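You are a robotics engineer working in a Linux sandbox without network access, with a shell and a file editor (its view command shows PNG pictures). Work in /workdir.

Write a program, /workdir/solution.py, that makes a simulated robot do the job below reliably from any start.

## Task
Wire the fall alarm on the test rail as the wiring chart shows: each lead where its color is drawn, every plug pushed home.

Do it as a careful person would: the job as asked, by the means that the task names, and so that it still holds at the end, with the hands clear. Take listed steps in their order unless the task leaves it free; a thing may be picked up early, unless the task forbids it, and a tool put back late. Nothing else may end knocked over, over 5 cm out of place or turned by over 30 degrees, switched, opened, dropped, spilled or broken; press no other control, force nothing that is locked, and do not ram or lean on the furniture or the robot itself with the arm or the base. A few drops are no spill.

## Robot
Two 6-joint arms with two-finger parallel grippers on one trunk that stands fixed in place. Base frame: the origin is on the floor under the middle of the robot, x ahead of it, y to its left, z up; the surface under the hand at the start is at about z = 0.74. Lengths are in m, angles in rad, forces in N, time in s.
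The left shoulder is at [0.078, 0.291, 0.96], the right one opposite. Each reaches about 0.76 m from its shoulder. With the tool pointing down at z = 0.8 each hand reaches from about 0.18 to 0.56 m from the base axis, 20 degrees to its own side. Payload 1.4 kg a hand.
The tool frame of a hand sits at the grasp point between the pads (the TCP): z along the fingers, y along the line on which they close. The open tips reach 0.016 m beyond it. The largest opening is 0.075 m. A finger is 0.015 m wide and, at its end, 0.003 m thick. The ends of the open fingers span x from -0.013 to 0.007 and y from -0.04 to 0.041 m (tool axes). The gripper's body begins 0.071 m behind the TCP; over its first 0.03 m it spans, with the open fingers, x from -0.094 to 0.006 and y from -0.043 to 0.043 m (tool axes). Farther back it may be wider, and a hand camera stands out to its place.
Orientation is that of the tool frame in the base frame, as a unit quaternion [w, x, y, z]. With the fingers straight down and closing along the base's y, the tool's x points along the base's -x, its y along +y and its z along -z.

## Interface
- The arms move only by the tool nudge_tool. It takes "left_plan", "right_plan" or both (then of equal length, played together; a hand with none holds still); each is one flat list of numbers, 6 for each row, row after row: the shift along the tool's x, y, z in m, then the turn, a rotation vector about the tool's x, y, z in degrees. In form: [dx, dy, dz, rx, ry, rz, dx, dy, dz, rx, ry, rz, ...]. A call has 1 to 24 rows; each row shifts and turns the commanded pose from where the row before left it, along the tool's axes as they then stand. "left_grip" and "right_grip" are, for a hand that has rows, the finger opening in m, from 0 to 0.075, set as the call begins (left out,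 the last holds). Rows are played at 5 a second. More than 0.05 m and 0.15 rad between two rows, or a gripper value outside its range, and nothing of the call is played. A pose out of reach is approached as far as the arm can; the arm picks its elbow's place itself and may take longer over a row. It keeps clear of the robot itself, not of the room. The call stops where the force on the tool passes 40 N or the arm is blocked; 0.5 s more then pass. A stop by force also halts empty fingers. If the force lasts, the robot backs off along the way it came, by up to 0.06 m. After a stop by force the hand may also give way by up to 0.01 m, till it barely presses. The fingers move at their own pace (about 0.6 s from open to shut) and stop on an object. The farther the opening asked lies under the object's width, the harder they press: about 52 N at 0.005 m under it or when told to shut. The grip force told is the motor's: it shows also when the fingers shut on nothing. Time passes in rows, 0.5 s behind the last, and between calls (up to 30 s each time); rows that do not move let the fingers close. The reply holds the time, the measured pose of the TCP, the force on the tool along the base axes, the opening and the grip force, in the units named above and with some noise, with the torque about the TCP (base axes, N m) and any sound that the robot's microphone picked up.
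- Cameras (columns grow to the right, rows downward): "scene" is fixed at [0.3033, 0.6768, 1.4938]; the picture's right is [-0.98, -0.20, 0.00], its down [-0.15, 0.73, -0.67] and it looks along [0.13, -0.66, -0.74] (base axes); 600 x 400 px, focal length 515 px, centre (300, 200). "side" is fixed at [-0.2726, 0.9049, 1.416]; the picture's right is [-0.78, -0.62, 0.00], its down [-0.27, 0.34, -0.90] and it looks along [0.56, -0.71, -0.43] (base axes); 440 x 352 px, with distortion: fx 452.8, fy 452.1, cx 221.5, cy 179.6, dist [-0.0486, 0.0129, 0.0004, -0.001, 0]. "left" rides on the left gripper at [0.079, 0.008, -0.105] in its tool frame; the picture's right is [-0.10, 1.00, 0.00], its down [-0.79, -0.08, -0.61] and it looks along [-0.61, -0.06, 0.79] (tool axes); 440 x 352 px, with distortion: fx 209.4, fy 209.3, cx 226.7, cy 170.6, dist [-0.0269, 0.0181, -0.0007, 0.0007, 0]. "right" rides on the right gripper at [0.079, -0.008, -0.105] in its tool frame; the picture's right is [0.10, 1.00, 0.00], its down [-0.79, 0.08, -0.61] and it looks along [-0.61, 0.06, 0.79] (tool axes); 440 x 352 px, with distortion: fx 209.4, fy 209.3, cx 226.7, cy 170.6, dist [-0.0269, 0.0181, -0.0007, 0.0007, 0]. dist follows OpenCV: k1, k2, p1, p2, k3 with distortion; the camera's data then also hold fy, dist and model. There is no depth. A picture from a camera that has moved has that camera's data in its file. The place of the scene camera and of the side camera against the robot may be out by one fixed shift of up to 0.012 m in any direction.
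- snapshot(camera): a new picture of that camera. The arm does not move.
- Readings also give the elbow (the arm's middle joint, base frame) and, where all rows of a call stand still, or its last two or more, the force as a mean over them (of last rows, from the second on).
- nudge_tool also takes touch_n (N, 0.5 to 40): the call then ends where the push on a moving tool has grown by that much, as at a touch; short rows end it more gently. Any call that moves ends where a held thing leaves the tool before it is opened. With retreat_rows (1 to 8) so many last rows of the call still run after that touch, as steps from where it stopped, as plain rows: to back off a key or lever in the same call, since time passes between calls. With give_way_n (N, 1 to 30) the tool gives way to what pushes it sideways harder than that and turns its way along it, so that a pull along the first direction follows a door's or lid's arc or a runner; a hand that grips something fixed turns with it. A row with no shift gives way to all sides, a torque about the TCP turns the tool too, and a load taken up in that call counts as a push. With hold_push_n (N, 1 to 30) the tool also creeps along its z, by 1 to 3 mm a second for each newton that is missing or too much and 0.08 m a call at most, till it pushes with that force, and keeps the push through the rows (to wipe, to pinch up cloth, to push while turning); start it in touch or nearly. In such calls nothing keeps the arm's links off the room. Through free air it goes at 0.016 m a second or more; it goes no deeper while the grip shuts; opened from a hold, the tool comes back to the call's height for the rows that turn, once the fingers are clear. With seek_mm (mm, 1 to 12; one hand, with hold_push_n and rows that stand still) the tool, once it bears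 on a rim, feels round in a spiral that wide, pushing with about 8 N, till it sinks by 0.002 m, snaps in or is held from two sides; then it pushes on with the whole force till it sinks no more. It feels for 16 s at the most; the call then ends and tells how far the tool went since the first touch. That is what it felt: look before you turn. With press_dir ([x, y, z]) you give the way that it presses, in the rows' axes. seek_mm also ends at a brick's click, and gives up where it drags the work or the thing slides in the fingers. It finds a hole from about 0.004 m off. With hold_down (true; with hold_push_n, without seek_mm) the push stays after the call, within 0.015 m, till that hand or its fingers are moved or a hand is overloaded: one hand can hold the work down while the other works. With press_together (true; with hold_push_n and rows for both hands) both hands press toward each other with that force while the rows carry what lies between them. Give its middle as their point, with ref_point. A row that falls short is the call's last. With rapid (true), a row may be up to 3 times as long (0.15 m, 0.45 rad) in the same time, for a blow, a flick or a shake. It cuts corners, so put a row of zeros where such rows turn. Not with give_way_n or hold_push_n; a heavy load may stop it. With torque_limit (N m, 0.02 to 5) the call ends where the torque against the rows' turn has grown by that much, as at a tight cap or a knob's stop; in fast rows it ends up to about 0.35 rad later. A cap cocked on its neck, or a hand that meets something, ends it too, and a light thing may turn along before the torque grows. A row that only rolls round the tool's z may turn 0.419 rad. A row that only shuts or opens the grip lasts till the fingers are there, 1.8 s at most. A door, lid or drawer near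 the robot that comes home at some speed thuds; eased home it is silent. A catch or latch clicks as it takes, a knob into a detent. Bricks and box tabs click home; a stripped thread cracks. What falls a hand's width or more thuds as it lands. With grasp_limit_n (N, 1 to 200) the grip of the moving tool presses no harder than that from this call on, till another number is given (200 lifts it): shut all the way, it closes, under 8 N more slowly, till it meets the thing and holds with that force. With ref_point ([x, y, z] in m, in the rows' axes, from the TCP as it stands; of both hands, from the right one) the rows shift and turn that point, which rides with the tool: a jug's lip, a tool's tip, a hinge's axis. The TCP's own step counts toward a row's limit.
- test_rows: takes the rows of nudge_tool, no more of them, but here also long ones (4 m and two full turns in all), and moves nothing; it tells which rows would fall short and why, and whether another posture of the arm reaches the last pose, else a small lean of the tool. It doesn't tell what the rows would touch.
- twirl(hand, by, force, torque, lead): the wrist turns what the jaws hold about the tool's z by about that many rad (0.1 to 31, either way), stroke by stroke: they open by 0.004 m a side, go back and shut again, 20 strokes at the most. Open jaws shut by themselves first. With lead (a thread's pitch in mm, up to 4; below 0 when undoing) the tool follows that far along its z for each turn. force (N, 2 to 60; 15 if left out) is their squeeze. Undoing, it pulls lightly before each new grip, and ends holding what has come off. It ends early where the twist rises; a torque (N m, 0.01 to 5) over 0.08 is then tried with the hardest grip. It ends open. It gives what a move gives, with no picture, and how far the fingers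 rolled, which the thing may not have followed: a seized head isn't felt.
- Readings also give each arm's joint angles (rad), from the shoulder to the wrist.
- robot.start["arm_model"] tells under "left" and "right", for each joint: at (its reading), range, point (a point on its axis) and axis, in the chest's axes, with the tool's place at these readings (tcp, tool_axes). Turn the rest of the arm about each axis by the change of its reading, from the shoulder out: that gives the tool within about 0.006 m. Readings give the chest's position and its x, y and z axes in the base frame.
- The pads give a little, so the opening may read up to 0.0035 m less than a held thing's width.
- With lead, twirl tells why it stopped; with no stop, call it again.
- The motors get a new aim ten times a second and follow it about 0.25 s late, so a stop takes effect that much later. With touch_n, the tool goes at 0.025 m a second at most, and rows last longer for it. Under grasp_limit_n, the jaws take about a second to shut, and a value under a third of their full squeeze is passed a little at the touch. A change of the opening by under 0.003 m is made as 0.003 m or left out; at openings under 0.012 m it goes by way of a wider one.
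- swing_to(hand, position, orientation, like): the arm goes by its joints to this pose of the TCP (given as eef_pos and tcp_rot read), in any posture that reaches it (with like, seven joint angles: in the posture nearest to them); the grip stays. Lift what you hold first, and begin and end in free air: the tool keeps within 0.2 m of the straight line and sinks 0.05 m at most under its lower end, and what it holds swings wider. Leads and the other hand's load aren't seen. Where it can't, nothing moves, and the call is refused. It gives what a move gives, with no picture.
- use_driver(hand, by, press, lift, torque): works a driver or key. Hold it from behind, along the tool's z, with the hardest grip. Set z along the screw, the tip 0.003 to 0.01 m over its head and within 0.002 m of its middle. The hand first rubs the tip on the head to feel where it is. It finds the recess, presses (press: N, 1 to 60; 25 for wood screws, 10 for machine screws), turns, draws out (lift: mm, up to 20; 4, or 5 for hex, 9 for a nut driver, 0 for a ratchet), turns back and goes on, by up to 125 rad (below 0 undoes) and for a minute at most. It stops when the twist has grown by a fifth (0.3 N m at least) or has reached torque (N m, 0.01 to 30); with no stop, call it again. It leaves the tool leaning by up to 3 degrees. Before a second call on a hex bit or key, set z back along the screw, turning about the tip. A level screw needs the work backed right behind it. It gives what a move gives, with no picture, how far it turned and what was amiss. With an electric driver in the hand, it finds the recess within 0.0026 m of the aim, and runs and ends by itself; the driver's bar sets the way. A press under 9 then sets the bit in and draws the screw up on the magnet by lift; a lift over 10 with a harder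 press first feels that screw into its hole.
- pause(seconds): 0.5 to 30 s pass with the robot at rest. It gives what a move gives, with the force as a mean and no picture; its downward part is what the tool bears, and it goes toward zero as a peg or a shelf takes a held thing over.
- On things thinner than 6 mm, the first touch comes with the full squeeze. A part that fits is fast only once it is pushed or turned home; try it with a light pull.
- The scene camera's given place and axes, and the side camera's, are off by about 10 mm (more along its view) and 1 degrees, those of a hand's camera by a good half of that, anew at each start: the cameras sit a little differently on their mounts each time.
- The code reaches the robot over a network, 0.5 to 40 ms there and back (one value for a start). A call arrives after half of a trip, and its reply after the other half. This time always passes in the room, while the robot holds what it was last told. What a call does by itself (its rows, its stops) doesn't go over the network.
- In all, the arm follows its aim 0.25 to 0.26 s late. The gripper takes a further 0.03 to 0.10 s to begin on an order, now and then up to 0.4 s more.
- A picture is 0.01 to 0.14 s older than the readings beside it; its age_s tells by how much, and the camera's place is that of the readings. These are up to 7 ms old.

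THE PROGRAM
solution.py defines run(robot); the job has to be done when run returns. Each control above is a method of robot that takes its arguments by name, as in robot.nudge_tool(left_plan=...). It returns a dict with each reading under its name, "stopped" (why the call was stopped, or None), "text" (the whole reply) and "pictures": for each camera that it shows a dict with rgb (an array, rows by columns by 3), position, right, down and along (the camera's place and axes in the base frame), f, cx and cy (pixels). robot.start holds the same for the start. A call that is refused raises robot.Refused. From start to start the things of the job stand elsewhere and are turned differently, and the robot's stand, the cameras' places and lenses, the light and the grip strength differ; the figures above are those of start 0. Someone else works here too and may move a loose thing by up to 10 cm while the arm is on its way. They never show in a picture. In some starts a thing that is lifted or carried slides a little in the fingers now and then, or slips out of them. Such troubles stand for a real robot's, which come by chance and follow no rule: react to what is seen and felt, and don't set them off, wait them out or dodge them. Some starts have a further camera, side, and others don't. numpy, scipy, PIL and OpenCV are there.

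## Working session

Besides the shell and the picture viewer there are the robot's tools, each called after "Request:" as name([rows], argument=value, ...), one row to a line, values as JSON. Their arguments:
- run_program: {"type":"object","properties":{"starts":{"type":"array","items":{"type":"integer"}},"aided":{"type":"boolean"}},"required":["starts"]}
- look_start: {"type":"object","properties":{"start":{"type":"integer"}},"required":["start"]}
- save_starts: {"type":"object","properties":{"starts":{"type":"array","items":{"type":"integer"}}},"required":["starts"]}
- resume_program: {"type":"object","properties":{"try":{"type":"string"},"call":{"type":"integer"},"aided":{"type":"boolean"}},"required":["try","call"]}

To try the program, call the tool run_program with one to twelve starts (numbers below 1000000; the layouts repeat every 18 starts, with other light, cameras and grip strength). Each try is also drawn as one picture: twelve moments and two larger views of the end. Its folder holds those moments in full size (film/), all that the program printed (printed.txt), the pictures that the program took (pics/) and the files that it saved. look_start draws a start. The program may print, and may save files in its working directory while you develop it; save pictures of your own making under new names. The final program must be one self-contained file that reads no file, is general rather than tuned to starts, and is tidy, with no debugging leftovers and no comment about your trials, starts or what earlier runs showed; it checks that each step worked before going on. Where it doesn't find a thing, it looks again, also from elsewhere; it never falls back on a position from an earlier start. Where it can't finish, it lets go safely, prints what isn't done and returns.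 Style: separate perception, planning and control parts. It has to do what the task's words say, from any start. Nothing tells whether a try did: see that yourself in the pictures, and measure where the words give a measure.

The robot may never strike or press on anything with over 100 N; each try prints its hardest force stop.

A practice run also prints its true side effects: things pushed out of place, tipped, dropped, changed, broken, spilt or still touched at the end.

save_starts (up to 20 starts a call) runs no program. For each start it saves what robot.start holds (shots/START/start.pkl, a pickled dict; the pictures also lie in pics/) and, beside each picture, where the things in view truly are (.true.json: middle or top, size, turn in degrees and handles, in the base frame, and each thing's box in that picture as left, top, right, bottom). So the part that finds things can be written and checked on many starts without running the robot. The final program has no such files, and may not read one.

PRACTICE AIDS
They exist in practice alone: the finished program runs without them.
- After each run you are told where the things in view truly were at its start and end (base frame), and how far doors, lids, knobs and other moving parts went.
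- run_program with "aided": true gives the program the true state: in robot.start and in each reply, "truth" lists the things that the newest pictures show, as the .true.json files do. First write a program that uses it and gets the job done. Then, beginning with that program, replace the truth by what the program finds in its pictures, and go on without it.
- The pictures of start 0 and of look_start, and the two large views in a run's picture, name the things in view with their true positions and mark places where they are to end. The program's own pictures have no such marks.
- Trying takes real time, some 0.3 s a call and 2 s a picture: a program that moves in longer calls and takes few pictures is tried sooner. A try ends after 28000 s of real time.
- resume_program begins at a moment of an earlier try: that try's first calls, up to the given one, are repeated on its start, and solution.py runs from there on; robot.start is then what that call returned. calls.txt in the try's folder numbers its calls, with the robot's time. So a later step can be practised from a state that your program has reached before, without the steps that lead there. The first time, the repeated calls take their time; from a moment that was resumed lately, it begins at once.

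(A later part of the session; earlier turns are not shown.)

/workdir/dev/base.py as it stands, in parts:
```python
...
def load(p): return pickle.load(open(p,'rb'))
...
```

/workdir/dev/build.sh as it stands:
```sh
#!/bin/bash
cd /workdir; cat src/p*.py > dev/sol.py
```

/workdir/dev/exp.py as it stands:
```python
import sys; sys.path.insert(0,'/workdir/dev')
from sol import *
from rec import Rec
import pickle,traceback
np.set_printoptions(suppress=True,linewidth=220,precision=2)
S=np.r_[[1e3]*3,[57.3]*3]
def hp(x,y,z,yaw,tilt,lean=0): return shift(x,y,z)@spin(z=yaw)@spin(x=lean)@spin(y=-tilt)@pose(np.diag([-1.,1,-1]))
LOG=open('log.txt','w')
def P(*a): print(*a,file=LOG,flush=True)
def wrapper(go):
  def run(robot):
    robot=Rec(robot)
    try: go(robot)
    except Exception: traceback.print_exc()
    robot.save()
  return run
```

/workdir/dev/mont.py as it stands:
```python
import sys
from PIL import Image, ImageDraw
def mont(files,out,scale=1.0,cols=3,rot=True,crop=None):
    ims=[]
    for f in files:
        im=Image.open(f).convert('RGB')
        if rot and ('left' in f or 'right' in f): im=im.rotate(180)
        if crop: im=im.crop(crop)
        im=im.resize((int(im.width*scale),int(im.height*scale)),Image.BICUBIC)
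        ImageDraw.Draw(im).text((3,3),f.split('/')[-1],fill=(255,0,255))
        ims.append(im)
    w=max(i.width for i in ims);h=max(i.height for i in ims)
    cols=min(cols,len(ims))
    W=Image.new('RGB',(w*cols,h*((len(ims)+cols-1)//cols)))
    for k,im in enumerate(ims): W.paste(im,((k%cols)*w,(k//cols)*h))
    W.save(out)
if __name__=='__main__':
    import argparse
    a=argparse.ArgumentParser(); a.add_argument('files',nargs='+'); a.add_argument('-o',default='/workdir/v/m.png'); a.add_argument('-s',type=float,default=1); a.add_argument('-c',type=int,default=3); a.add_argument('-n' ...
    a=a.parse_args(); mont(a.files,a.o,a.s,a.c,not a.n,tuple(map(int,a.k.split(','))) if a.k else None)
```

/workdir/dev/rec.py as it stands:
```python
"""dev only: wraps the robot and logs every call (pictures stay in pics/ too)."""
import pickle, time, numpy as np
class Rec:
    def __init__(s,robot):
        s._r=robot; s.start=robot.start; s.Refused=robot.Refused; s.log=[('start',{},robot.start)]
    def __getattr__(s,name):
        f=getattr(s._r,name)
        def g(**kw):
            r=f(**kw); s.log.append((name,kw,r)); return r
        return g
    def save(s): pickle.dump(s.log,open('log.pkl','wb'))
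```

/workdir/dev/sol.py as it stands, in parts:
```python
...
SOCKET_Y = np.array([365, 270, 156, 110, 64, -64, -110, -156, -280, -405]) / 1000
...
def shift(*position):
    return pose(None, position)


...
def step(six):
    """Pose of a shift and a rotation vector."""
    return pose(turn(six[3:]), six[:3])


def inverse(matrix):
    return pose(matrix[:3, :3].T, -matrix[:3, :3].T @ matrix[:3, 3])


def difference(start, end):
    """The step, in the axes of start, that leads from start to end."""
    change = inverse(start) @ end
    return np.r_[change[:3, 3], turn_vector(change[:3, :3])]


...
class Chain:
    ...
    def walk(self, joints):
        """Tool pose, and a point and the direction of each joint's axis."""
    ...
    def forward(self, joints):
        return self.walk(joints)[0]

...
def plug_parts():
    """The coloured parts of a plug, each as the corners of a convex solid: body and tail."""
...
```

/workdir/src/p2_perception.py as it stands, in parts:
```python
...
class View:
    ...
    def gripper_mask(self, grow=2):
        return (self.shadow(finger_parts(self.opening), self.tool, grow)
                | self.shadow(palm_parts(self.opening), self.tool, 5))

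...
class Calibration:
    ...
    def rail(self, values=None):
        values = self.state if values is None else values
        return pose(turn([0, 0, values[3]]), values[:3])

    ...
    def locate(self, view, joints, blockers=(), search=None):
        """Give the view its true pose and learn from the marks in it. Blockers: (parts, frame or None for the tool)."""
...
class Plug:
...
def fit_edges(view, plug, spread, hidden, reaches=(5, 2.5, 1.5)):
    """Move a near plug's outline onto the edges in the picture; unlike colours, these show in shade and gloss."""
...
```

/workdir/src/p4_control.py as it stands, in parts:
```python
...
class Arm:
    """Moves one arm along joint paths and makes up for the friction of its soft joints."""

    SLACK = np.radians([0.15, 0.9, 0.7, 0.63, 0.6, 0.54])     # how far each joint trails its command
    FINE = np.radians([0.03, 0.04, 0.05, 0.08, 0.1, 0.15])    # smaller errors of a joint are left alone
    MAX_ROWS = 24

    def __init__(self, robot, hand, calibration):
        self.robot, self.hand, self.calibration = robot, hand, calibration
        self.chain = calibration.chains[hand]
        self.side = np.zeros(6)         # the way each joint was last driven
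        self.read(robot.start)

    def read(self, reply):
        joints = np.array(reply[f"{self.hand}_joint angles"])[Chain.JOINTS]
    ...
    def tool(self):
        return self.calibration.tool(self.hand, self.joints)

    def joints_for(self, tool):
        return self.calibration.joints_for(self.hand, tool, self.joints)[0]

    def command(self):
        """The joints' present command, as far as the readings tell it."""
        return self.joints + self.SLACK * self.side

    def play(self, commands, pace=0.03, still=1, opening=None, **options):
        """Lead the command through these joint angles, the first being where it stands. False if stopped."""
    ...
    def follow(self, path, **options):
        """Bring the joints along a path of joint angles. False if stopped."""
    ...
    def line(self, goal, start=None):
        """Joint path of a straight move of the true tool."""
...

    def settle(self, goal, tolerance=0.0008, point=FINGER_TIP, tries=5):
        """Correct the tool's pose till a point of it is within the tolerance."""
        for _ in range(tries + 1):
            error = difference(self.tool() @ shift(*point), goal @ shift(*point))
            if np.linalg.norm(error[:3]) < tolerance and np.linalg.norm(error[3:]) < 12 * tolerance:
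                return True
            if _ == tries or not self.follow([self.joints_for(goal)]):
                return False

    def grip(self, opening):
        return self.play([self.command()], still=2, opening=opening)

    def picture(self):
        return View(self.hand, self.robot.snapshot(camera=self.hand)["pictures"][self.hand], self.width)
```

```bash
cd /workdir; cat runs/005_start0/log.txt | cut -c1-400
```

```text
['stopped', 'text', 'clock', 'left_eef_pos', 'left_tcp_rot', 'left_wrist_force', 'left_moment', 'left_grip_width', 'left_grasp_force', 'left_joint angles', 'left_elbow', 'right_eef_pos', 'right_tcp_rot', 'right_wrist_force', 'right_moment', 'right_grip_width', 'right_grasp_force', 'right_joint angles', 'right_elbow', 'chest position', 'chest axes', 'stops so far', 'taken', 'truth', 'pictures', 'ar
[ 0.87  1.65  1.96 -0.38 -0.07 -0.32]
joint 1
   1 moved [ 0.01  0.01 -0.03  0.38 -0.01  0.17] c-q -0.61
   1 moved [ 0.06  0.01 -0.01 -0.    0.02 -0.  ] c-q -0.31
   1 moved [-0.07  0.01 -0.03  0.04 -0.41  0.  ] c-q -0.02
   1 moved [ 0.06  0.01  0.    0.    0.02 -0.01] c-q 0.27
   1 moved [-0.    0.05 -0.03 -0.01  0.01 -0.  ] c-q 0.52
   1 moved [ 0.02 -0.   -0.    0.11 -0.01  0.  ] c-q 0.82
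   1 moved [-0.    0.02 -0.01 -0.01 -0.    0.  ] c-q 1.11
   1 moved [ 0.01  0.01  0.01  0.   -0.01  0.  ] c-q 1.4
   -1 moved [-0.   -0.01 -0.01 -0.    0.   -0.  ] c-q 1.11
   -1 moved [ 0.02 -0.01  0.01  0.01 -0.01  0.  ] c-q 0.81
   -1 moved [ 0.    0.02 -0.03  0.09 -0.01  0.  ] c-q 0.49
   -1 moved [-0.   -0.01 -0.01 -0.    0.   -0.  ] c-q 0.2
   -1 moved [-0.   -0.06  0.02  0.01 -0.    0.  ] c-q -0.05
   -1 moved [-0.   -0.01 -0.01 -0.    0.   -0.  ] c-q -0.34
   -1 moved [ 0.02 -0.02 -0.01 -0.01 -0.01  0.  ] c-q -0.63
   -1 moved [-0.02 -0.01 -0.07  0.03  0.01 -0.  ] c-q -0.92
   -1 moved [-0.02 -0.31 -0.01  0.11  0.01 -0.  ] c-q -0.91
   1 moved [ 0.   -0.06  0.01  0.   -0.01  0.  ] c-q -0.55
   1 moved [ 0.    0.06 -0.02 -0.01  0.   -0.  ] c-q -0.3
   1 moved [ 0.01  0.   -0.   -0.   -0.    0.  ] c-q -0.0
   1 moved [-0.    0.01 -0.   -0.   -0.    0.  ] c-q 0.29
   1 moved [ 0.01  0.   -0.   -0.   -0.    0.  ] c-q 0.58
   1 moved [-0.01  0.01  0.   -0.    0.   -0.  ] c-q 0.87
   1 moved [-0.    0.01 -0.   -0.   -0.    0.  ] c-q 1.16
   -1 moved [ 0.05 -0.01 -0.   -0.    0.03 -0.01] c-q 0.87
   -1 moved [ 0.01 -0.01 -0.    0.   -0.    0.  ] c-q 0.58
   -1 moved [-0.05 -0.01 -0.01 -0.   -0.03  0.01] c-q 0.29
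   -1 moved [ 0.04 -0.   -0.01 -0.01  0.03 -0.01] c-q -0.01
   -1 moved [-0.04 -0.02 -0.01 -0.   -0.03  0.01] c-q -0.29
joint 2
   1 moved [ 0.04 -0.03  0.   -0.01  0.02 -0.  ] c-q -0.15
   1 moved [ 0.   -0.    0.01  0.01 -0.   -0.  ] c-q 0.14
   1 moved [ 0.01  0.    0.02  0.01 -0.    0.  ] c-q 0.43
   1 moved [ 0.03 -0.02  0.15  0.02 -0.01  0.  ] c-q 0.58
   1 moved [ 0.    0.02  0.5  -0.01 -0.    0.  ] c-q 0.37
   1 moved [ 0.01 -0.02  0.17  0.06 -0.    0.  ] c-q 0.51
   1 moved [ 0.   -0.01  0.32 -0.01 -0.    0.12] c-q 0.49
   1 moved [-0.    0.    0.15 -0.01  0.   -0.11] c-q 0.64
   -1 moved [-0.01 -0.    0.    0.    0.   -0.  ] c-q 0.34
   -1 moved [-0.01  0.   -0.01 -0.    0.   -0.  ] c-q 0.04
   -1 moved [ 0.01 -0.01 -0.    0.   -0.    0.  ] c-q -0.26
   -1 moved [-0.06 -0.01 -0.01 -0.01 -0.02  0.01] c-q -0.55
   -1 moved [ 0.06  0.03 -0.05  0.03  0.02  0.11] c-q -0.79
   -1 moved [ 0.    0.01 -0.38  0.01 -0.   -0.12] c-q -0.71
   -1 moved [ 0.01 -0.01 -0.09 -0.02 -0.01  0.  ] c-q -0.93
   -1 moved [-0.01 -0.01 -0.65 -0.01  0.   -0.  ] c-q -0.58
   -1 moved [ 0.01 -0.02 -0.01 -0.   -0.    0.  ] c-q -0.87
   1 moved [-0.01  0.   -0.01 -0.    0.   -0.  ] c-q -0.56
   1 moved [ 0.02 -0.    0.    0.   -0.01  0.  ] c-q -0.26
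   1 moved [-0.01  0.01  0.   -0.    0.   -0.  ] c-q 0.03
   1 moved [-0.   -0.01  0.01  0.01  0.    0.11] c-q 0.32
   1 moved [ 0.04 -0.    0.31  0.02 -0.02  0.  ] c-q 0.31
   1 moved [ 0.01 -0.03  0.1  -0.    0.05 -0.01] c-q 0.51
   1 moved [ 0.01  0.03  0.23 -0.   -0.01  0.  ] c-q 0.58
   -1 moved [-0.04 -0.01  0.01 -0.02 -0.03  0.01] c-q 0.26
   -1 moved [-0.02  0.01 -0.02  0.02  0.01 -0.  ] c-q -0.02
   -1 moved [ 0.05 -0.   -0.01 -0.01  0.03 -0.01] c-q -0.31
   -1 moved [-0.13 -0.02  0.02  0.01 -0.04  0.01] c-q -0.62
   -1 moved [ 0.1  -0.   -0.02 -0.01  0.   -0.  ] c-q -0.9
joint 3
   1 moved [-0.   -0.01 -0.01 -0.    0.   -0.  ] c-q 0.14
   1 moved [ 0.05  0.   -0.   -0.    0.02 -0.01] c-q 0.44
   1 moved [-0.05 -0.01 -0.01 -0.   -0.03  0.01] c-q 0.74
   1 moved [-0.03  0.02 -0.08  0.36  0.01 -0.  ] c-q 0.68
   1 moved [ 0.   -0.04  0.01  0.29 -0.    0.  ] c-q 0.69
   1 moved [ 0.03  0.05 -0.04  0.26 -0.01  0.01] c-q 0.73
   1 moved [-0.01 -0.01 -0.01  0.17  0.   -0.  ] c-q 0.86
   1 moved [ 0.03 -0.04  0.    0.35  0.04 -0.12] c-q 0.81
   -1 moved [-0.05  0.   -0.02  0.39 -0.03  0.12] c-q 0.12
   -1 moved [ 0.01  0.01 -0.13  0.11 -0.   -0.  ] c-q -0.29
   -1 moved [-0.   -0.01 -0.01 -0.    0.   -0.  ] c-q -0.59
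   -1 moved [ 0.05 -0.01 -0.05 -0.03  0.03 -0.01] c-q -0.86
   -1 moved [-0.04 -0.    0.   -0.06 -0.03  0.01] c-q -1.11
   -1 moved [ 0.   -0.01 -0.02 -0.01 -0.    0.  ] c-q -1.4
   -1 moved [ 0.06  0.    0.   -0.51  0.02 -0.01] c-q -1.18
   -1 moved [ 0.01  0.01 -0.03  0.01 -0.   -0.  ] c-q -1.5
   -1 moved [-0.03 -0.   -0.01 -0.29  0.01 -0.  ] c-q -1.5
   1 moved [ 0.02 -0.    0.01 -0.22 -0.01  0.  ] c-q -0.98
   1 moved [-0.   -0.01 -0.01 -0.    0.   -0.  ] c-q -0.68
   1 moved [-0.05  0.   -0.01 -0.   -0.03  0.01] c-q -0.37
   1 moved [ 0.06 -0.    0.    0.    0.02 -0.01] c-q -0.08
   1 moved [ 0.01  0.   -0.   -0.   -0.    0.  ] c-q 0.23
   1 moved [-0.11 -0.01 -0.03  0.1  -0.12  0.  ] c-q 0.43
   1 moved [0.05 0.   0.   0.   0.1  0.  ] c-q 0.73
   -1 moved [-0.05 -0.01  0.01  0.01 -0.09 -0.01] c-q 0.42
   -1 moved [ 0.1   0.01 -0.   -0.    0.12 -0.  ] c-q 0.12
   -1 moved [ 0.02 -0.01 -0.   -0.   -0.01  0.  ] c-q -0.18
   -1 moved [-0.01  0.   -0.01 -0.    0.   -0.  ] c-q -0.47
   -1 moved [-0.   -0.01 -0.01 -0.    0.   -0.  ] c-q -0.77
joint 4
   1 moved [-0.1   0.   -0.01 -0.01 -0.01  0.  ] c-q 0.07
   1 moved [ 0.09  0.01 -0.04  0.04  0.01 -0.01] c-q 0.36
   1 moved [-0.04 -0.   -0.01 -0.01  0.03  0.01] c-q 0.63
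   1 moved [-0.01  0.01  0.   -0.    0.   -0.  ] c-q 0.93
   1 moved [ 0.07 -0.03  0.01  0.01  0.65 -0.01] c-q 0.58
   1 moved [-0.09 -0.01 -0.   -0.   -0.01  0.  ] c-q 0.89
   1 moved [ 0.1   0.03 -0.03 -0.02  0.69  0.  ] c-q 0.5
   1 moved [-0.09 -0.01 -0.   -0.   -0.01  0.  ] c-q 0.81
   -1 moved [ 0.05  0.   -0.   -0.    0.02 -0.01] c-q 0.48
   -1 moved [ 0.04  0.   -0.01 -0.01  0.1   0.  ] c-q 0.09
   -1 moved [-0.09 -0.02 -0.    0.   -0.12  0.  ] c-q -0.09
   -1 moved [ 0.09  0.   -0.01 -0.    0.01 -0.  ] c-q -0.4
   -1 moved [-0.12  0.01 -0.01 -0.01 -0.17  0.  ] c-q -0.53
   -1 moved [ 0.11 -0.    0.01  0.   -0.11  0.11] c-q -0.72
   -1 moved [-0.09 -0.01 -0.01 -0.01 -0.53  0.  ] c-q -0.49
   -1 moved [ 0.11  0.03 -0.06  0.03  0.   -0.  ] c-q -0.79
   -1 moved [-0.09 -0.03  0.01  0.01 -0.52  0.  ] c-q -0.57
   1 moved [-0.01 -0.   -0.   -0.   -0.05 -0.  ] c-q -0.21
   1 moved [ 0.09  0.   -0.   -0.    0.07 -0.  ] c-q 0.02
   1 moved [-0.13 -0.01 -0.    0.    0.01 -0.  ] c-q 0.32
   1 moved [ 0.01  0.   -0.   -0.   -0.    0.  ] c-q 0.62
   1 moved [ 0.13  0.   -0.01 -0.    0.4   0.  ] c-q 0.52
   1 moved [-0.06  0.03 -0.01 -0.01  0.02 -0.  ] c-q 0.8
   1 moved [ 0.03 -0.01  0.01  0.01  0.33  0.  ] c-q 0.77
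   -1 moved [ 0.01 -0.   -0.01 -0.    0.05  0.  ] c-q 0.42
   -1 moved [ 0.05 -0.    0.    0.    0.   -0.  ] c-q 0.12
   -1 moved [-0.05 -0.   -0.01 -0.   -0.06  0.  ] c-q -0.12
   -1 moved [-0.01  0.   -0.01 -0.    0.   -0.  ] c-q -0.43
   -1 moved [-0.03 -0.01  0.    0.   -0.21 -0.  ] c-q -0.51
joint 0
   1 moved [ 0.04 -0.01 -0.    0.   -0.02  0.  ] c-q -0.02
   1 moved [ 0.01 -0.01 -0.    0.   -0.    0.  ] c-q 0.09
   1 moved [ 0.05 -0.    0.    0.    0.   -0.  ] c-q 0.16
   1 moved [ 0.01 -0.01 -0.01 -0.01 -0.    0.  ] c-q 0.27
   1 moved [ 0.08  0.   -0.   -0.    0.02 -0.  ] c-q 0.32
   1 moved [ 0.15  0.04 -0.05  0.03 -0.01  0.  ] c-q 0.29
   1 moved [ 0.11  0.01 -0.01 -0.01 -0.    0.  ] c-q 0.29
   1 moved [ 0.21  0.   -0.01 -0.   -0.02  0.  ] c-q 0.21
   -1 moved [ 0.01  0.   -0.   -0.   -0.    0.  ] c-q 0.08
   -1 moved [-0.04 -0.   -0.01 -0.   -0.1  -0.  ] c-q -0.01
   -1 moved [-0.07 -0.05  0.02  0.   -0.08  0.01] c-q -0.06
   -1 moved [-0.08 -0.02  0.    0.    0.01 -0.  ] c-q -0.1
   -1 moved [-0.07 -0.   -0.01 -0.   -0.09 -0.01] c-q -0.15
   -1 moved [-0.08 -0.01  0.    0.   -0.13  0.  ] c-q -0.19
   -1 moved [ 0.02  0.   -0.01 -0.   -0.01  0.  ] c-q -0.33
   -1 moved [ 0.04 -0.01 -0.    0.    0.03 -0.01] c-q -0.5
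   -1 moved [-0.08  0.   -0.01 -0.   -0.01  0.  ] c-q -0.54
   1 moved [ 0.   -0.01  0.    0.    0.   -0.  ] c-q -0.42
   1 moved [ 0.1  -0.    0.    0.    0.01 -0.  ] c-q -0.4
   1 moved [ 0.07  0.01 -0.02 -0.01 -0.01  0.12] c-q -0.35
   1 moved [ 0.04  0.   -0.   -0.   -0.02 -0.11] c-q -0.27
   1 moved [ 0.09  0.03  0.01  0.    0.01 -0.  ] c-q -0.24
   1 moved [ 0.01  0.   -0.   -0.   -0.    0.  ] c-q -0.13
   1 moved [ 0.01 -0.01 -0.    0.   -0.    0.  ] c-q -0.02
   -1 moved [0. 0. 0. 0. 0. 0.] c-q -0.14
   -1 moved [-0.01 -0.    0.    0.    0.   -0.  ] c-q -0.25
   -1 moved [-0.14 -0.03  0.    0.01  0.01 -0.  ] c-q -0.23
   -1 moved [-0.07  0.   -0.   -0.    0.01 -0.  ] c-q -0.28
   -1 moved [-0.03  0.01  0.04 -0.09  0.01 -0.  ] c-q -0.37
```

```bash
cd /workdir; python3 - <<'E'
s=open('src/p4_control.py').read()
a=s.index("    def settle(self"); b=s.index("    def grip(self")
s=s[:a]+'''    def small_step(self, goal, point, tolerances):
        """Joint angles that best bring a frame on the tool to its goal, sparing joints that would jerk."""
        frame = self.tool() @ point
        _, points, axes = self.chain.walk(self.joints)
        slope = np.vstack([np.cross(axes, frame[:3, 3] - points) @ frame[:3, :3], axes @ frame[:3, :3]]).reshape(2, 6, 3)
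        slope = np.hstack(slope).T / tolerances[:, None]
        error = difference(frame, goal) / tolerances
        best = error @ error, np.zeros(6)
        for used in map(np.array, itertools.product((False, True), repeat=6)):
            change = np.linalg.pinv(slope * used) @ error
            jerk = self.JERK * used * np.where(change * self.side > 0, 1, 2)
            cost = ((slope @ change - error) ** 2).sum() + ((slope * jerk) ** 2).sum()
            best = min(best, (cost, change), key=lambda entry: entry[0])
        return self.joints + best[1]

'''+s[b:]
s=s.replace("np.radians([0.15, 0.9, 0.7, 0.63, 0.6, 0.54])","np.radians([0.15, 0.85, 0.6, 0.85, 0.6, 0.55])")
s=s.replace("    MAX_ROWS = 24\n","    JERK = np.radians([0.05, 0.12, 0.12, 0.17, 0.2, 0.25])    # how far a sticking joint may miss a small step\n    STIFFNESS = np.array([80, 80, 80, 10, 10, 10])            # N m / rad\n    MAX_ROWS = 24\n")
open('src/p4_control.py','w').write(s)
E
./dev/build.sh
cat > solution.py <<'E'
import sys; sys.path.insert(0,'/workdir/dev')
from exp import *
@wrapper
def run(robot):
    cal,held,side,n=pickle.load(open('/workdir/dev/state.pkl','rb'))
    a=Arm(robot,'left',cal); a.side=side
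    grasp=hp(-0.007,0,0.0098,0,40); held=inverse(grasp)@step([.0035,-.0003,-.0006,0,.016,0])
    tip=held@shift(0.046,0,0)
    sock=lambda d:cal.rail()@shift(d,SOCKET_Y[2],0)
    def look():
        v=a.picture(); ok=cal.locate(v,a.joints,blockers=[(plug_parts(),a.tool()@held)])
        p=fit_edges(v,Plug('blue',v.tool@held),[.002,.0005,.002,0.02,.05,.01],v.gripper_mask(0))
        P(' look',ok,len(v.marks),'slip',difference(held,inverse(v.tool)@p.pose)*S,p.misfit)
    a.follow(a.line(sock(-0.03)@inverse(tip))); P(difference(sock(0),a.tool()@tip)*S)
    tol=np.r_[.003,.0007,.0007,np.radians([3,1,1])]
    for d in (-0.022,-0.015,-0.009,-0.004):
        look()
        a.follow([a.small_step(sock(d),tip,tol)],still=0); P(d,difference(sock(0),a.tool()@tip)*S,a.side)
    look()
    c=a.command(); lag=c-a.joints; F=0; depth=difference(sock(0),a.tool()@tip)[0]
    for i in range(22):
        q=a.joints_for(sock(depth+0.003)@inverse(tip))
        _,pts,ax=a.chain.walk(q); at=(a.chain.forward(q)@held)[:3,3]
        tau=np.cross(ax,at-pts)@(cal.rail()[:3,0]*F)
        c1=q+lag+tau/a.STIFFNESS
        ok=a.play([c,c1],still=1); c=c1
        e=difference(sock(0),a.tool()@tip)
        P(i,'F',F,e*S,'dq',np.degrees(c-a.joints),a.force,a.reply['stopped'],{k:v for k,v in a.reply.items() if k not in robot.start and 'mean' not in k})
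        if not ok: break
        if e[0]-depth<0.0012: F+=3; look()
        depth=e[0]
        if F>36: break
    P(a.reply['text']); look()
    a.play([c,a.command()]); P(difference(sock(0),a.tool()@tip)*S,a.force)
    a.grip(0.03); a.picture()
    a.follow(a.line(shift(-0.01,0,0.04)@a.tool())); a.picture()
E
```

```text
(no output)
```

Request:
resume_program(try="004_start0", call=42, aided=true)

```text
start 0: the program ran to its end; ended at 73 s after 40 calls; force stops 0; side effects: cs blue lead is still touched; picture: runs/006_start0/film.png
truly, at the start (base frame, m): blue lead middle [0.247, 0.218, 0.743]; blue plug middle [0.348, 0.132, 0.747], turned -141.0 degrees; blue plug middle [0.309, 0.1, 0.747], turned -141.0 degrees; green lead middle [0.463, 0.295, 0.743]; green plug middle [0.497, 0.166, 0.747], turned -176.0 degrees; green plug middle [0.447, 0.163, 0.747], turned -176.0 degrees; yellow lead middle [0.303, -0.139, 0.743]; yellow plug middle [0.302, -0.006, 0.747], turned -10.0 degrees; yellow plug middle [0.351, -0.015, 0.747], turned -10.0 degrees; red lead middle [0.474, 0.102, 0.743]; red plug middle [0.492, -0.015, 0.747], turned 159.0 degrees; red plug middle [0.446, 0.003, 0.747], turned 159.0 degrees; black lead middle [0.483, -0.235, 0.743]; black plug middle [0.461, -0.113, 0.747], turned -1.0 degrees; black plug middle [0.511, -0.115, 0.747], turned -1.0 degrees
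truly, at the end (base frame, m): blue lead middle [0.358, 0.219, 0.764]; blue plug middle [0.53, 0.181, 0.78], turned -90.0 degrees; blue plug middle [0.306, 0.094, 0.747], turned -168.0 degrees; green lead middle [0.454, 0.298, 0.743]; green plug middle [0.497, 0.166, 0.747], turned -176.0 degrees; green plug middle [0.383, 0.173, 0.747], turned 161.0 degrees; yellow lead middle [0.303, -0.139, 0.743]; yellow plug middle [0.302, -0.006, 0.747], turned -10.0 degrees; yellow plug middle [0.351, -0.015, 0.747], turned -10.0 degrees; red lead middle [0.474, 0.102, 0.743]; red plug middle [0.492, -0.015, 0.747], turned 159.0 degrees; red plug middle [0.446, 0.003, 0.747], turned 159.0 degrees; black lead middle [0.483, -0.235, 0.743]; black plug middle [0.461, -0.113, 0.747], turned -1.0 degrees; black plug middle [0.511, -0.115, 0.747], turned -1.0 degrees; wiring chart middle [0.774, 0.082, 0.873], turned -92.0 degrees
```

```bash
cd /workdir; cat runs/006_start0/log.txt | cut -c1-400; python3 dev/mont.py $(ls runs/006_start0/pics/*left.png | tail -9) -s 1 -c 3 -o v/m.png
```

```text
[-30.65   0.56  -2.86   0.07   0.01   0.33]
 look True 7 slip [ 0.78 -0.24 -0.18 -0.05 -0.11  0.14] 0.3913043478260869
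-0.022 [-24.6    1.69  -0.07  -1.82   0.22   0.47] [-1. -1. -1.  1. -1.  1.]
 look True 8 slip [ 0.78 -0.13 -0.18  0.26  0.21  0.02] 0.28260869565217395
-0.015 [-13.88  -2.95   6.29  -2.1   -0.75  -0.31] [-1.  1. -1.  1. -1. -1.]
 look True 9 slip [ 1.15 -0.07 -0.24  0.14 -0.08 -0.03] 0.15217391304347827
-0.009 [-13.75   1.39  -5.03  -1.21   0.3   -0.44] [-1.  1. -1.  1. -1. -1.]
 look True 8 slip [ 0.94 -0.15 -0.19  0.25  0.14  0.09] 0.34782608695652173
-0.004 [-5.27 -0.79  1.6  -1.6  -0.7  -0.53] [-1.  1. -1.  1. -1. -1.]
 look True 9 slip [ 1.36 -0.08 -0.28  0.08 -0.24 -0.05] 0.17391304347826086
0 F 0 [-1.21 -1.64  1.08 -0.78  0.   -0.48] dq [ 0.16  0.96 -0.51  0.94  0.47 -0.4 ] [-2.6  1.  -0.2] None {"left joints allow a turn about the tool's z of": [2.269, -1.745]}
1 F 0 [ 0.43 -0.6  -0.73 -0.39  0.41 -0.34] dq [ 0.03  0.96 -0.68  0.58  0.12 -0.46] [-3.1  1.3  1.4] None {"left joints allow a turn about the tool's z of": [2.269, -1.745]}
2 F 0 [ 2.42  0.26 -0.25 -0.15  0.25 -0.2 ] dq [ 0.01  0.99 -0.72  0.67 -0.2  -0.42] [-2.4  0.3  0.2] None {"left joints allow a turn about the tool's z of": [2.269, -1.745]}
3 F 0 [ 4.65  0.33 -0.21 -0.08  0.15 -0.08] dq [-0.06  0.95 -0.71  0.76 -0.4  -0.49] [-2.7  0.3  0.4] None {"left joints allow a turn about the tool's z of": [2.269, -1.745]}
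4 F 0 [ 6.91  0.25 -0.35 -0.01  0.16 -0.09] dq [-0.09  0.91 -0.68  0.74 -0.46 -0.47] [-2.8  0.7 -0.8] None {"left joints allow a turn about the tool's z of": [2.269, -1.745]}
5 F 0 [ 8.22  0.34 -0.36  0.08  0.28 -0.08] dq [-0.15  1.03 -0.76  0.54 -0.54 -0.5 ] [-3.4  0.2  0.5] None {"left joints allow a turn about the tool's z of": [2.269, -1.745]}
6 F 0 [ 8.58  0.49 -0.35  0.13  0.44 -0.05] dq [-0.18  1.16 -0.82  0.31 -0.57 -0.55] [-2.8  0.6  0.7] None {"left joints allow a turn about the tool's z of": [2.269, -1.745]}
 look True 7 slip [ 1.24 -0.06 -0.13  0.06 -0.93  0.11] 0.22916666666666663
7 F 3 [9.94 0.5  0.37 0.14 0.12 0.13] dq [-0.49  0.75 -1.67 -3.01 -0.16 -0.67] [-4.4  0.9  0.7] None {"left joints allow a turn about the tool's z of": [2.269, -1.745]}
8 F 3 [10.56  0.8   0.02  0.18  0.2   0.08] dq [-0.47  0.81 -1.81 -3.   -0.13 -0.61] [-5.5  0.3  0.5] None {"left joints allow a turn about the tool's z of": [2.269, -1.745]}
 look True 7 slip [ 1.18 -0.13 -0.17  0.06 -0.85  0.13] 0.16666666666666663
9 F 6 [14.62  0.25  0.63  0.17 -0.22  0.04] dq [-0.67  0.05 -2.16 -6.29  0.47 -0.46] [-5.7  0.2 -1. ] None {"left joints allow a turn about the tool's z of": [2.269, -1.745]}
10 F 6 [17.12  0.15  0.46  0.26 -0.19 -0.08] dq [-0.75  0.24 -2.54 -6.15  0.43 -0.38] [-9.3 -0.2 -1. ] None {"left joints allow a turn about the tool's z of": [2.269, -1.745]}
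11 F 6 [17.74  0.24  0.47  0.35  0.07 -0.05] dq [-0.84  0.48 -2.7  -6.54  0.33 -0.47] [-9.3  0.6  0.3] None {"left joints allow a turn about the tool's z of": [2.269, -1.745]}
 look True 7 slip [ 0.95 -0.14 -0.19  0.1  -0.3   0.13] 0.17391304347826086
12 F 9 [18.82  0.31  0.21  0.01  0.   -0.11] dq [-0.91  0.07 -3.62 -9.86  1.37 -0.49] [-13.1  -0.1   1.6] None {"left joints allow a turn about the tool's z of": [2.269, -1.745]}
 look True 7 slip [ 1.24 -0.12 -0.27  0.11 -0.39  0.04] 0.15217391304347827
13 F 12 [20.92  0.12  0.66 -0.05 -0.28 -0.14] dq [ -1.15  -0.36  -4.49 -13.11   2.02  -0.44] [-15.2   0.8   0. ] None {"left joints allow a turn about the tool's z of": [2.269, -1.745]}
14 F 12 [22.3   0.01  0.67 -0.03 -0.28 -0.21] dq [ -1.18  -0.25  -4.68 -13.02   2.02  -0.4 ] [-15.7   1.4   0.7] None {"left joints allow a turn about the tool's z of": [2.269, -1.745]}
15 F 12 [23.59  0.04  0.39 -0.11 -0.2  -0.19] dq [ -1.14  -0.28  -4.64 -13.1    2.09  -0.46] [-15.7   0.5   0.5] None {"left joints allow a turn about the tool's z of": [2.269, -1.745]}
16 F 12 [24.86 -0.14  0.6  -0.21 -0.23 -0.3 ] dq [ -1.09  -0.22  -4.72 -12.99   2.26  -0.38] [-16.6   0.4   0.6] None {"left joints allow a turn about the tool's z of": [2.269, -1.745]}
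17 F 12 [26.03  0.04  0.6  -0.2  -0.25 -0.24] dq [ -1.1   -0.2   -4.77 -12.96   2.19  -0.42] [-15.5   0.2   0. ] None {"left joints allow a turn about the tool's z of": [2.269, -1.745]}
 look True 7 slip [ 0.85 -0.2  -0.17  0.07 -0.15  0.04] 0.26086956521739135
18 F 15 [25.3  -1.76 -1.79 -0.35  0.26 -0.54] dq [ -1.48  -0.75  -5.52 -16.92   3.2   -0.49] [-1.8 -1.   2.3] stopped in row 2 (left hand): the arm was blocked; the commanded pose is now the measured one {"left joints allow a turn about the tool's z of": [2.269, -1.92], 'heard': 'snap', 'stopped in row 2 (left hand)': 'the arm was blocked; the commanded pose is now the measured one'}
clock: 68.8
left_eef_pos: [0.5103, 0.1816, 0.7872]
left_tcp_rot: [0.344, 0.017, 0.939, 0.008]
left_wrist_force: [-1.8, -1.0, 2.3]
left_moment: [0.05, 0.06, 0.02]
left_grip_width: 0.0141
left_grasp_force: 51.8
left_joint angles: [0.311, 0.602, 0.0, 1.99, -0.127, 1.772, 0.202]
left_elbow: [0.221, 0.248, 1.178]
right_eef_pos: [0.2693, -0.45, 1.0149]
right_tcp_rot: [-0.006, 0.005, 1.0, -0.003]
right_wrist_force: [-0.4, 0.5, 0.2]
right_moment: [-0.05, 0.01, -0.01]
right_grip_width: 0.075
right_grasp_force: 0.1
right_joint angles: [-0.531, 0.099, 0.0, 1.585, 1.464, 1.581, -0.52]
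right_elbow: [0.0998, -0.3229, 1.2231]
left joints allow a turn about the tool's z of: [2.269, -1.92]
chest position: [0.0002, -0.0001, 0.9601]
chest axes: [[1.0, 0.0, 0.0001], [0.0, 1.0, 0.0], [-0.0001, 0.0, 1.0]]
heard: snap
stops so far: 2, the hardest at 40 N
stopped in row 2 (left hand): the arm was blocked; the commanded pose is now the measured one
 look True 6 slip [ 1.31 -0.17 -0.27  0.1  -0.48  0.04] 0.4347826086956522
[18.69 -4.46 -5.3  -0.82  0.53 -1.5 ] [19.3 -1.2 -4.2]
```

View /workdir/v/m.png

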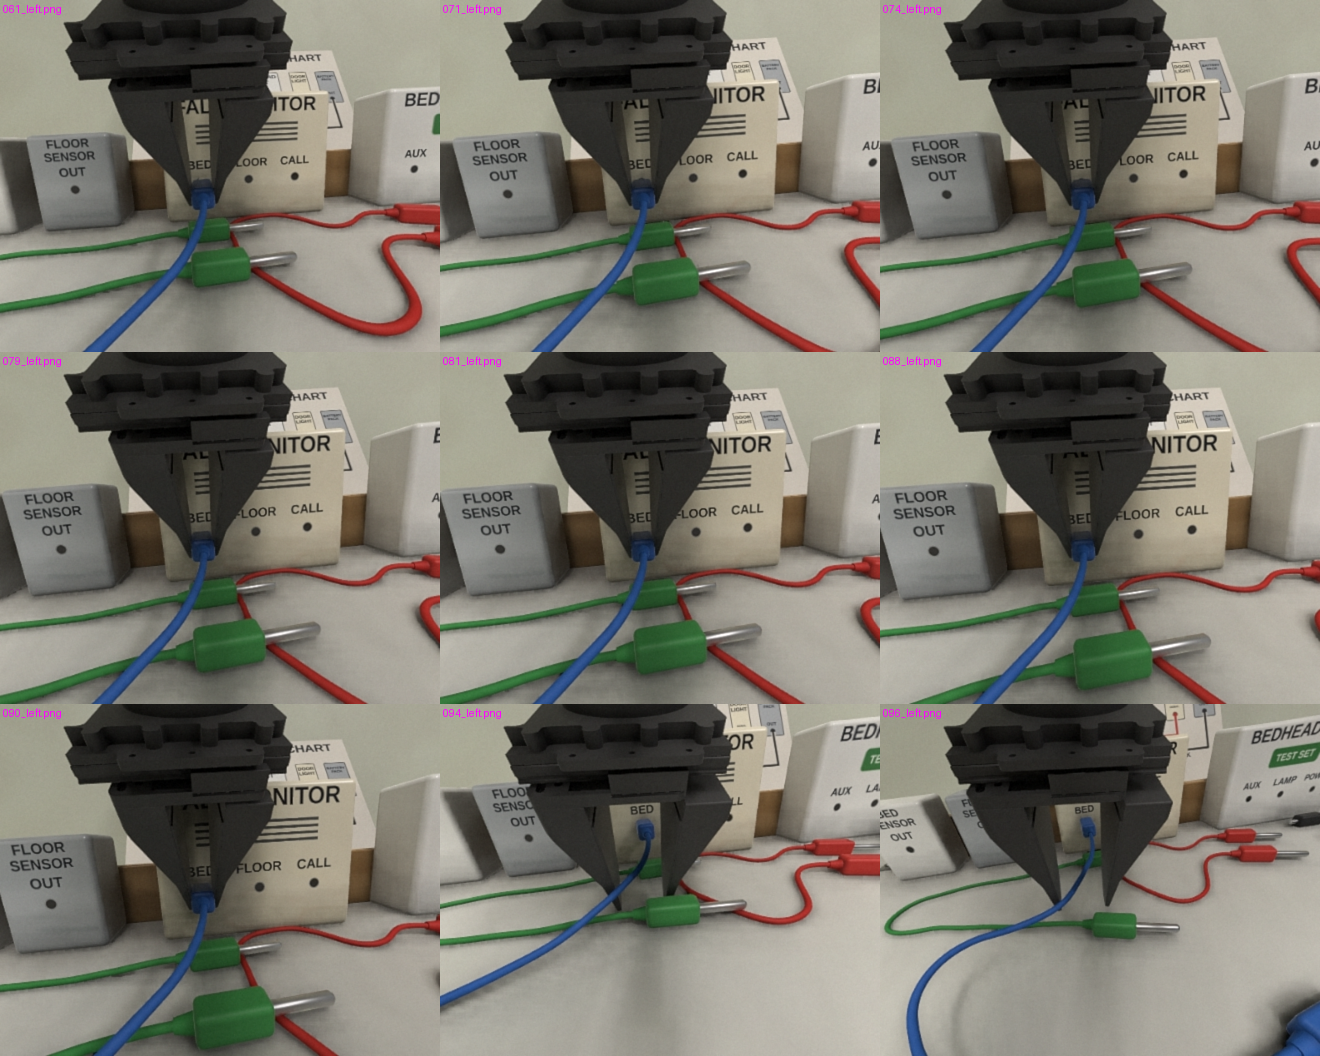

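```bash
cd /workdir
tail -12 runs/006_start0/calls.txt; python3 - <<'E'
import pickle
log=pickle.load(open('/workdir/runs/006_start0/log.pkl','rb'))
for i,(n,kw,r) in enumerate(log[-12:]): print(len(log)-12+i,n,r.get('clock'),r.get('stopped'),r.get('left_eef_pos'))
E
```

```text
71 64.3 s nudge_tool
72 65.3 s nudge_tool
73 66.2 s nudge_tool
74 67.2 s nudge_tool
75 67.2 s snapshot
76 68.8 s nudge_tool
77 68.8 s snapshot
78 70.7 s nudge_tool
79 71.8 s nudge_tool
80 71.9 s snapshot
81 73.0 s nudge_tool
82 73.1 s snapshot
29 nudge_tool 64.3 None [0.5061, 0.1827, 0.7887]
30 nudge_tool 65.3 None [0.5074, 0.1827, 0.7885]
31 nudge_tool 66.2 None [0.5088, 0.1827, 0.7886]
32 nudge_tool 67.2 None [0.51, 0.1829, 0.7886]
33 snapshot None None None
34 nudge_tool 68.8 stopped in row 2 (left hand): the arm was blocked; the commanded pose is now the measured one [0.5103, 0.1816, 0.7872]
35 snapshot None None None
36 nudge_tool 70.7 None [0.5014, 0.1784, 0.7822]
37 nudge_tool 71.8 None [0.4356, 0.1907, 0.755]
38 snapshot None None None
39 nudge_tool 73.0 None [0.3908, 0.2008, 0.7826]
40 snapshot None None None
```

```bash
cd /workdir; cat > solution.py <<'E'
import sys; sys.path.insert(0,'/workdir/dev')
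from exp import *
@wrapper
def run(robot):
    cal,held,side,n=pickle.load(open('/workdir/dev/state.pkl','rb'))
    a=Arm(robot,'left',cal); a.side=side
    grasp=hp(-0.007,0,0.0098,0,40); held=inverse(grasp)@step([.0035,-.0003,-.0006,0,.016,0])
    q0=a.joints; T0=a.tool()@held
    _,pts,ax=a.chain.walk(q0); at=(a.chain.forward(q0)@held)[:3,3]
    def ff(Fx,Fz=0): return np.cross(ax,at-pts)@np.array([Fx,0,Fz])/a.STIFFNESS
    def rep(name,c):
        d=difference(a.chain.forward(a.joints),a.chain.forward(c))
        P(name,difference(T0,a.tool()@held)*S,'dq',np.degrees(c-a.joints),'off %.0f mm %.1f deg'%(np.linalg.norm(d[:3])*1e3,np.linalg.norm(d[3:])*57.3),a.force,a.reply['clock'],a.reply['stopped'],a.reply.get('heard'))
    c=q0+np.radians([-1.1,-0.2,-4.77,-12.96,2.19,-0.42]); base=c-ff(12)
    for F in np.arange(13,31,1.):
        c1=base+ff(F); ok=a.play([c,c1],still=0); c=c1; rep('A %d'%F,c)
        if not ok: c=a.joints; break
    else:
        a.play([c,q0]); c=q0
    for pace in (0.03,0.01):
        c1=base+ff(22); ok=a.play([c,c1],still=0,pace=pace); c=c1; rep('B',c)
        if ok: a.play([c,q0]); c=q0
        else: c=a.joints
    c1=base+ff(22); d=(a.tool()[:3,:3].T@[1,0,0]).tolist()
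    ok=a.play([c,c1],still=3,hold_push_n=22,press_dir=d); rep('C',c1); P(a.reply['text'])
E
```

```text
(no output)
```

Request:
resume_program(try="006_start0", call=74, aided=true)

```text
start 0: the program ran to its end; ended at 79 s after 5 calls; force stops 0; side effects: cs blue lead a is still touched; picture: runs/007_start0/film.png
truly, at the start (base frame, m): blue lead middle [0.247, 0.218, 0.743]; blue plug middle [0.348, 0.132, 0.747], turned -141.0 degrees; blue plug middle [0.309, 0.1, 0.747], turned -141.0 degrees; green lead middle [0.463, 0.295, 0.743]; green plug middle [0.497, 0.166, 0.747], turned -176.0 degrees; green plug middle [0.447, 0.163, 0.747], turned -176.0 degrees; yellow lead middle [0.303, -0.139, 0.743]; yellow plug middle [0.302, -0.006, 0.747], turned -10.0 degrees; yellow plug middle [0.351, -0.015, 0.747], turned -10.0 degrees; red lead middle [0.474, 0.102, 0.743]; red plug middle [0.492, -0.015, 0.747], turned 159.0 degrees; red plug middle [0.446, 0.003, 0.747], turned 159.0 degrees; black lead middle [0.483, -0.235, 0.743]; black plug middle [0.461, -0.113, 0.747], turned -1.0 degrees; black plug middle [0.511, -0.115, 0.747], turned -1.0 degrees
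truly, at the end (base frame, m): blue lead middle [0.365, 0.226, 0.752]; blue plug middle [0.53, 0.181, 0.78], turned -90.0 degrees; blue plug middle [0.306, 0.094, 0.747], turned -167.0 degrees; green lead middle [0.463, 0.295, 0.743]; green plug middle [0.497, 0.166, 0.747], turned -176.0 degrees; green plug middle [0.447, 0.163, 0.747], turned -176.0 degrees; yellow lead middle [0.303, -0.139, 0.743]; yellow plug middle [0.302, -0.006, 0.747], turned -10.0 degrees; yellow plug middle [0.351, -0.015, 0.747], turned -10.0 degrees; red lead middle [0.474, 0.102, 0.743]; red plug middle [0.492, -0.015, 0.747], turned 159.0 degrees; red plug middle [0.446, 0.003, 0.747], turned 159.0 degrees; black lead middle [0.483, -0.235, 0.743]; black plug middle [0.461, -0.113, 0.747], turned -1.0 degrees; black plug middle [0.511, -0.115, 0.747], turned -1.0 degrees; wiring chart middle [0.774, 0.082, 0.873], turned -92.0 degrees
```

```bash
cd /workdir; cat runs/007_start0/log.txt | cut -c1-400
```

```text
A 13 [ 1.58  0.26 -0.03 -0.01 -0.03  0.08] dq [ -1.1   -0.55  -4.66 -14.3    2.41  -0.43] off 105 mm 19.7 deg [-15.3   0.6  -1.1] 67.9 None None
A 14 [-1.07 -1.29 -1.52 -0.08  0.58 -0.26] dq [ -1.34  -0.69  -4.96 -16.04   2.93  -0.43] off 116 mm 21.9 deg [-1.6 -0.9  3. ] 69.1 stopped in row 1 (left hand): the arm was blocked; the commanded pose is now the measured one snap
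B [ 0.44 -0.95 -1.19 -0.17  0.18 -0.17] dq [ -1.93  -1.74  -7.21 -25.2    4.61  -0.46] off 181 mm 34.6 deg [-0.9 -1.5  1.8] 71.6 stopped in row 7 (left hand): the arm was blocked; the commanded pose is now the measured one None
B [ 1.11 -1.03 -0.84 -0.2   0.18 -0.15] dq [ -1.9   -1.78  -7.02 -25.33   4.65  -0.47] off 181 mm 34.6 deg [-1.3 -1.7  2.4] 76.4 stopped in row 19 (left hand): the arm was blocked; the commanded pose is now the measured one None
C [ 1.38 -1.08 -0.44  0.89  4.64 -0.18] dq [ -1.79  -3.21  -1.27 -34.27   4.93  -0.47] off 179 mm 39.2 deg [-35.45   1.6    7.75] 78.8 stopped in row 10 (left hand): the arm was blocked; the commanded pose is now the measured one None
clock: 78.8
left_eef_pos: [0.512, 0.1815, 0.7891]
left_tcp_rot: [0.31, 0.021, 0.951, 0.016]
left_wrist_force: [-2.9, -0.3, 3.1]
left_mean force: [-35.45, 1.6, 7.75]
left_moment: [0.03, -0.23, 0.07]
left_grip_width: 0.0141
left_grasp_force: 52.1
left_joint angles: [0.307, 0.625, 0.0, 1.892, 0.023, 1.768, 0.202]
left_elbow: [0.2268, 0.2469, 1.1738]
right_eef_pos: [0.2694, -0.45, 1.0149]
right_tcp_rot: [-0.006, 0.005, 1.0, -0.003]
right_wrist_force: [-0.4, 0.4, -0.2]
right_mean force: [-0.64, 0.05, 0.09]
right_moment: [-0.03, 0.02, 0.01]
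right_grip_width: 0.075
right_grasp_force: 0.0
right_joint angles: [-0.531, 0.099, 0.0, 1.585, 1.464, 1.581, -0.52]
right_elbow: [0.0998, -0.3229, 1.2231]
left joints allow a turn about the tool's z of: [2.269, -1.92]
chest position: [0.0002, -0.0001, 0.9601]
chest axes: [[1.0, -0.0001, 0.0002], [0.0001, 1.0, 0.0], [-0.0002, 0.0, 1.0]]
stops so far: 5, the hardest at 40 N
stopped in row 10 (left hand): the arm was blocked; the commanded pose is now the measured one
```

```bash
cd /workdir
python3 - <<'E'
import json,glob
for s in range(18):
    c=None
    for f in glob.glob(f'/workdir/shots/{s}/pics/*.true.json'):
        for t in json.load(open(f))['things']:
            if 'chart' in t['name']: c=t
    print(s,c and (c['centre'],c['yaw'],c['size']))
E
python3 dev/mont.py shots/0/pics/000_side.png shots/3/pics/000_scene.png -s 2 -c 2 -o v/m.png
```

```text
0 None
1 None
2 None
3 None
4 None
5 None
6 None
7 None
8 None
9 None
10 None
11 None
12 ([0.694, 0.192, 0.873], -88.0, [0.42, 0.193, 0.265])
13 None
14 None
15 None
16 None
17 None
```

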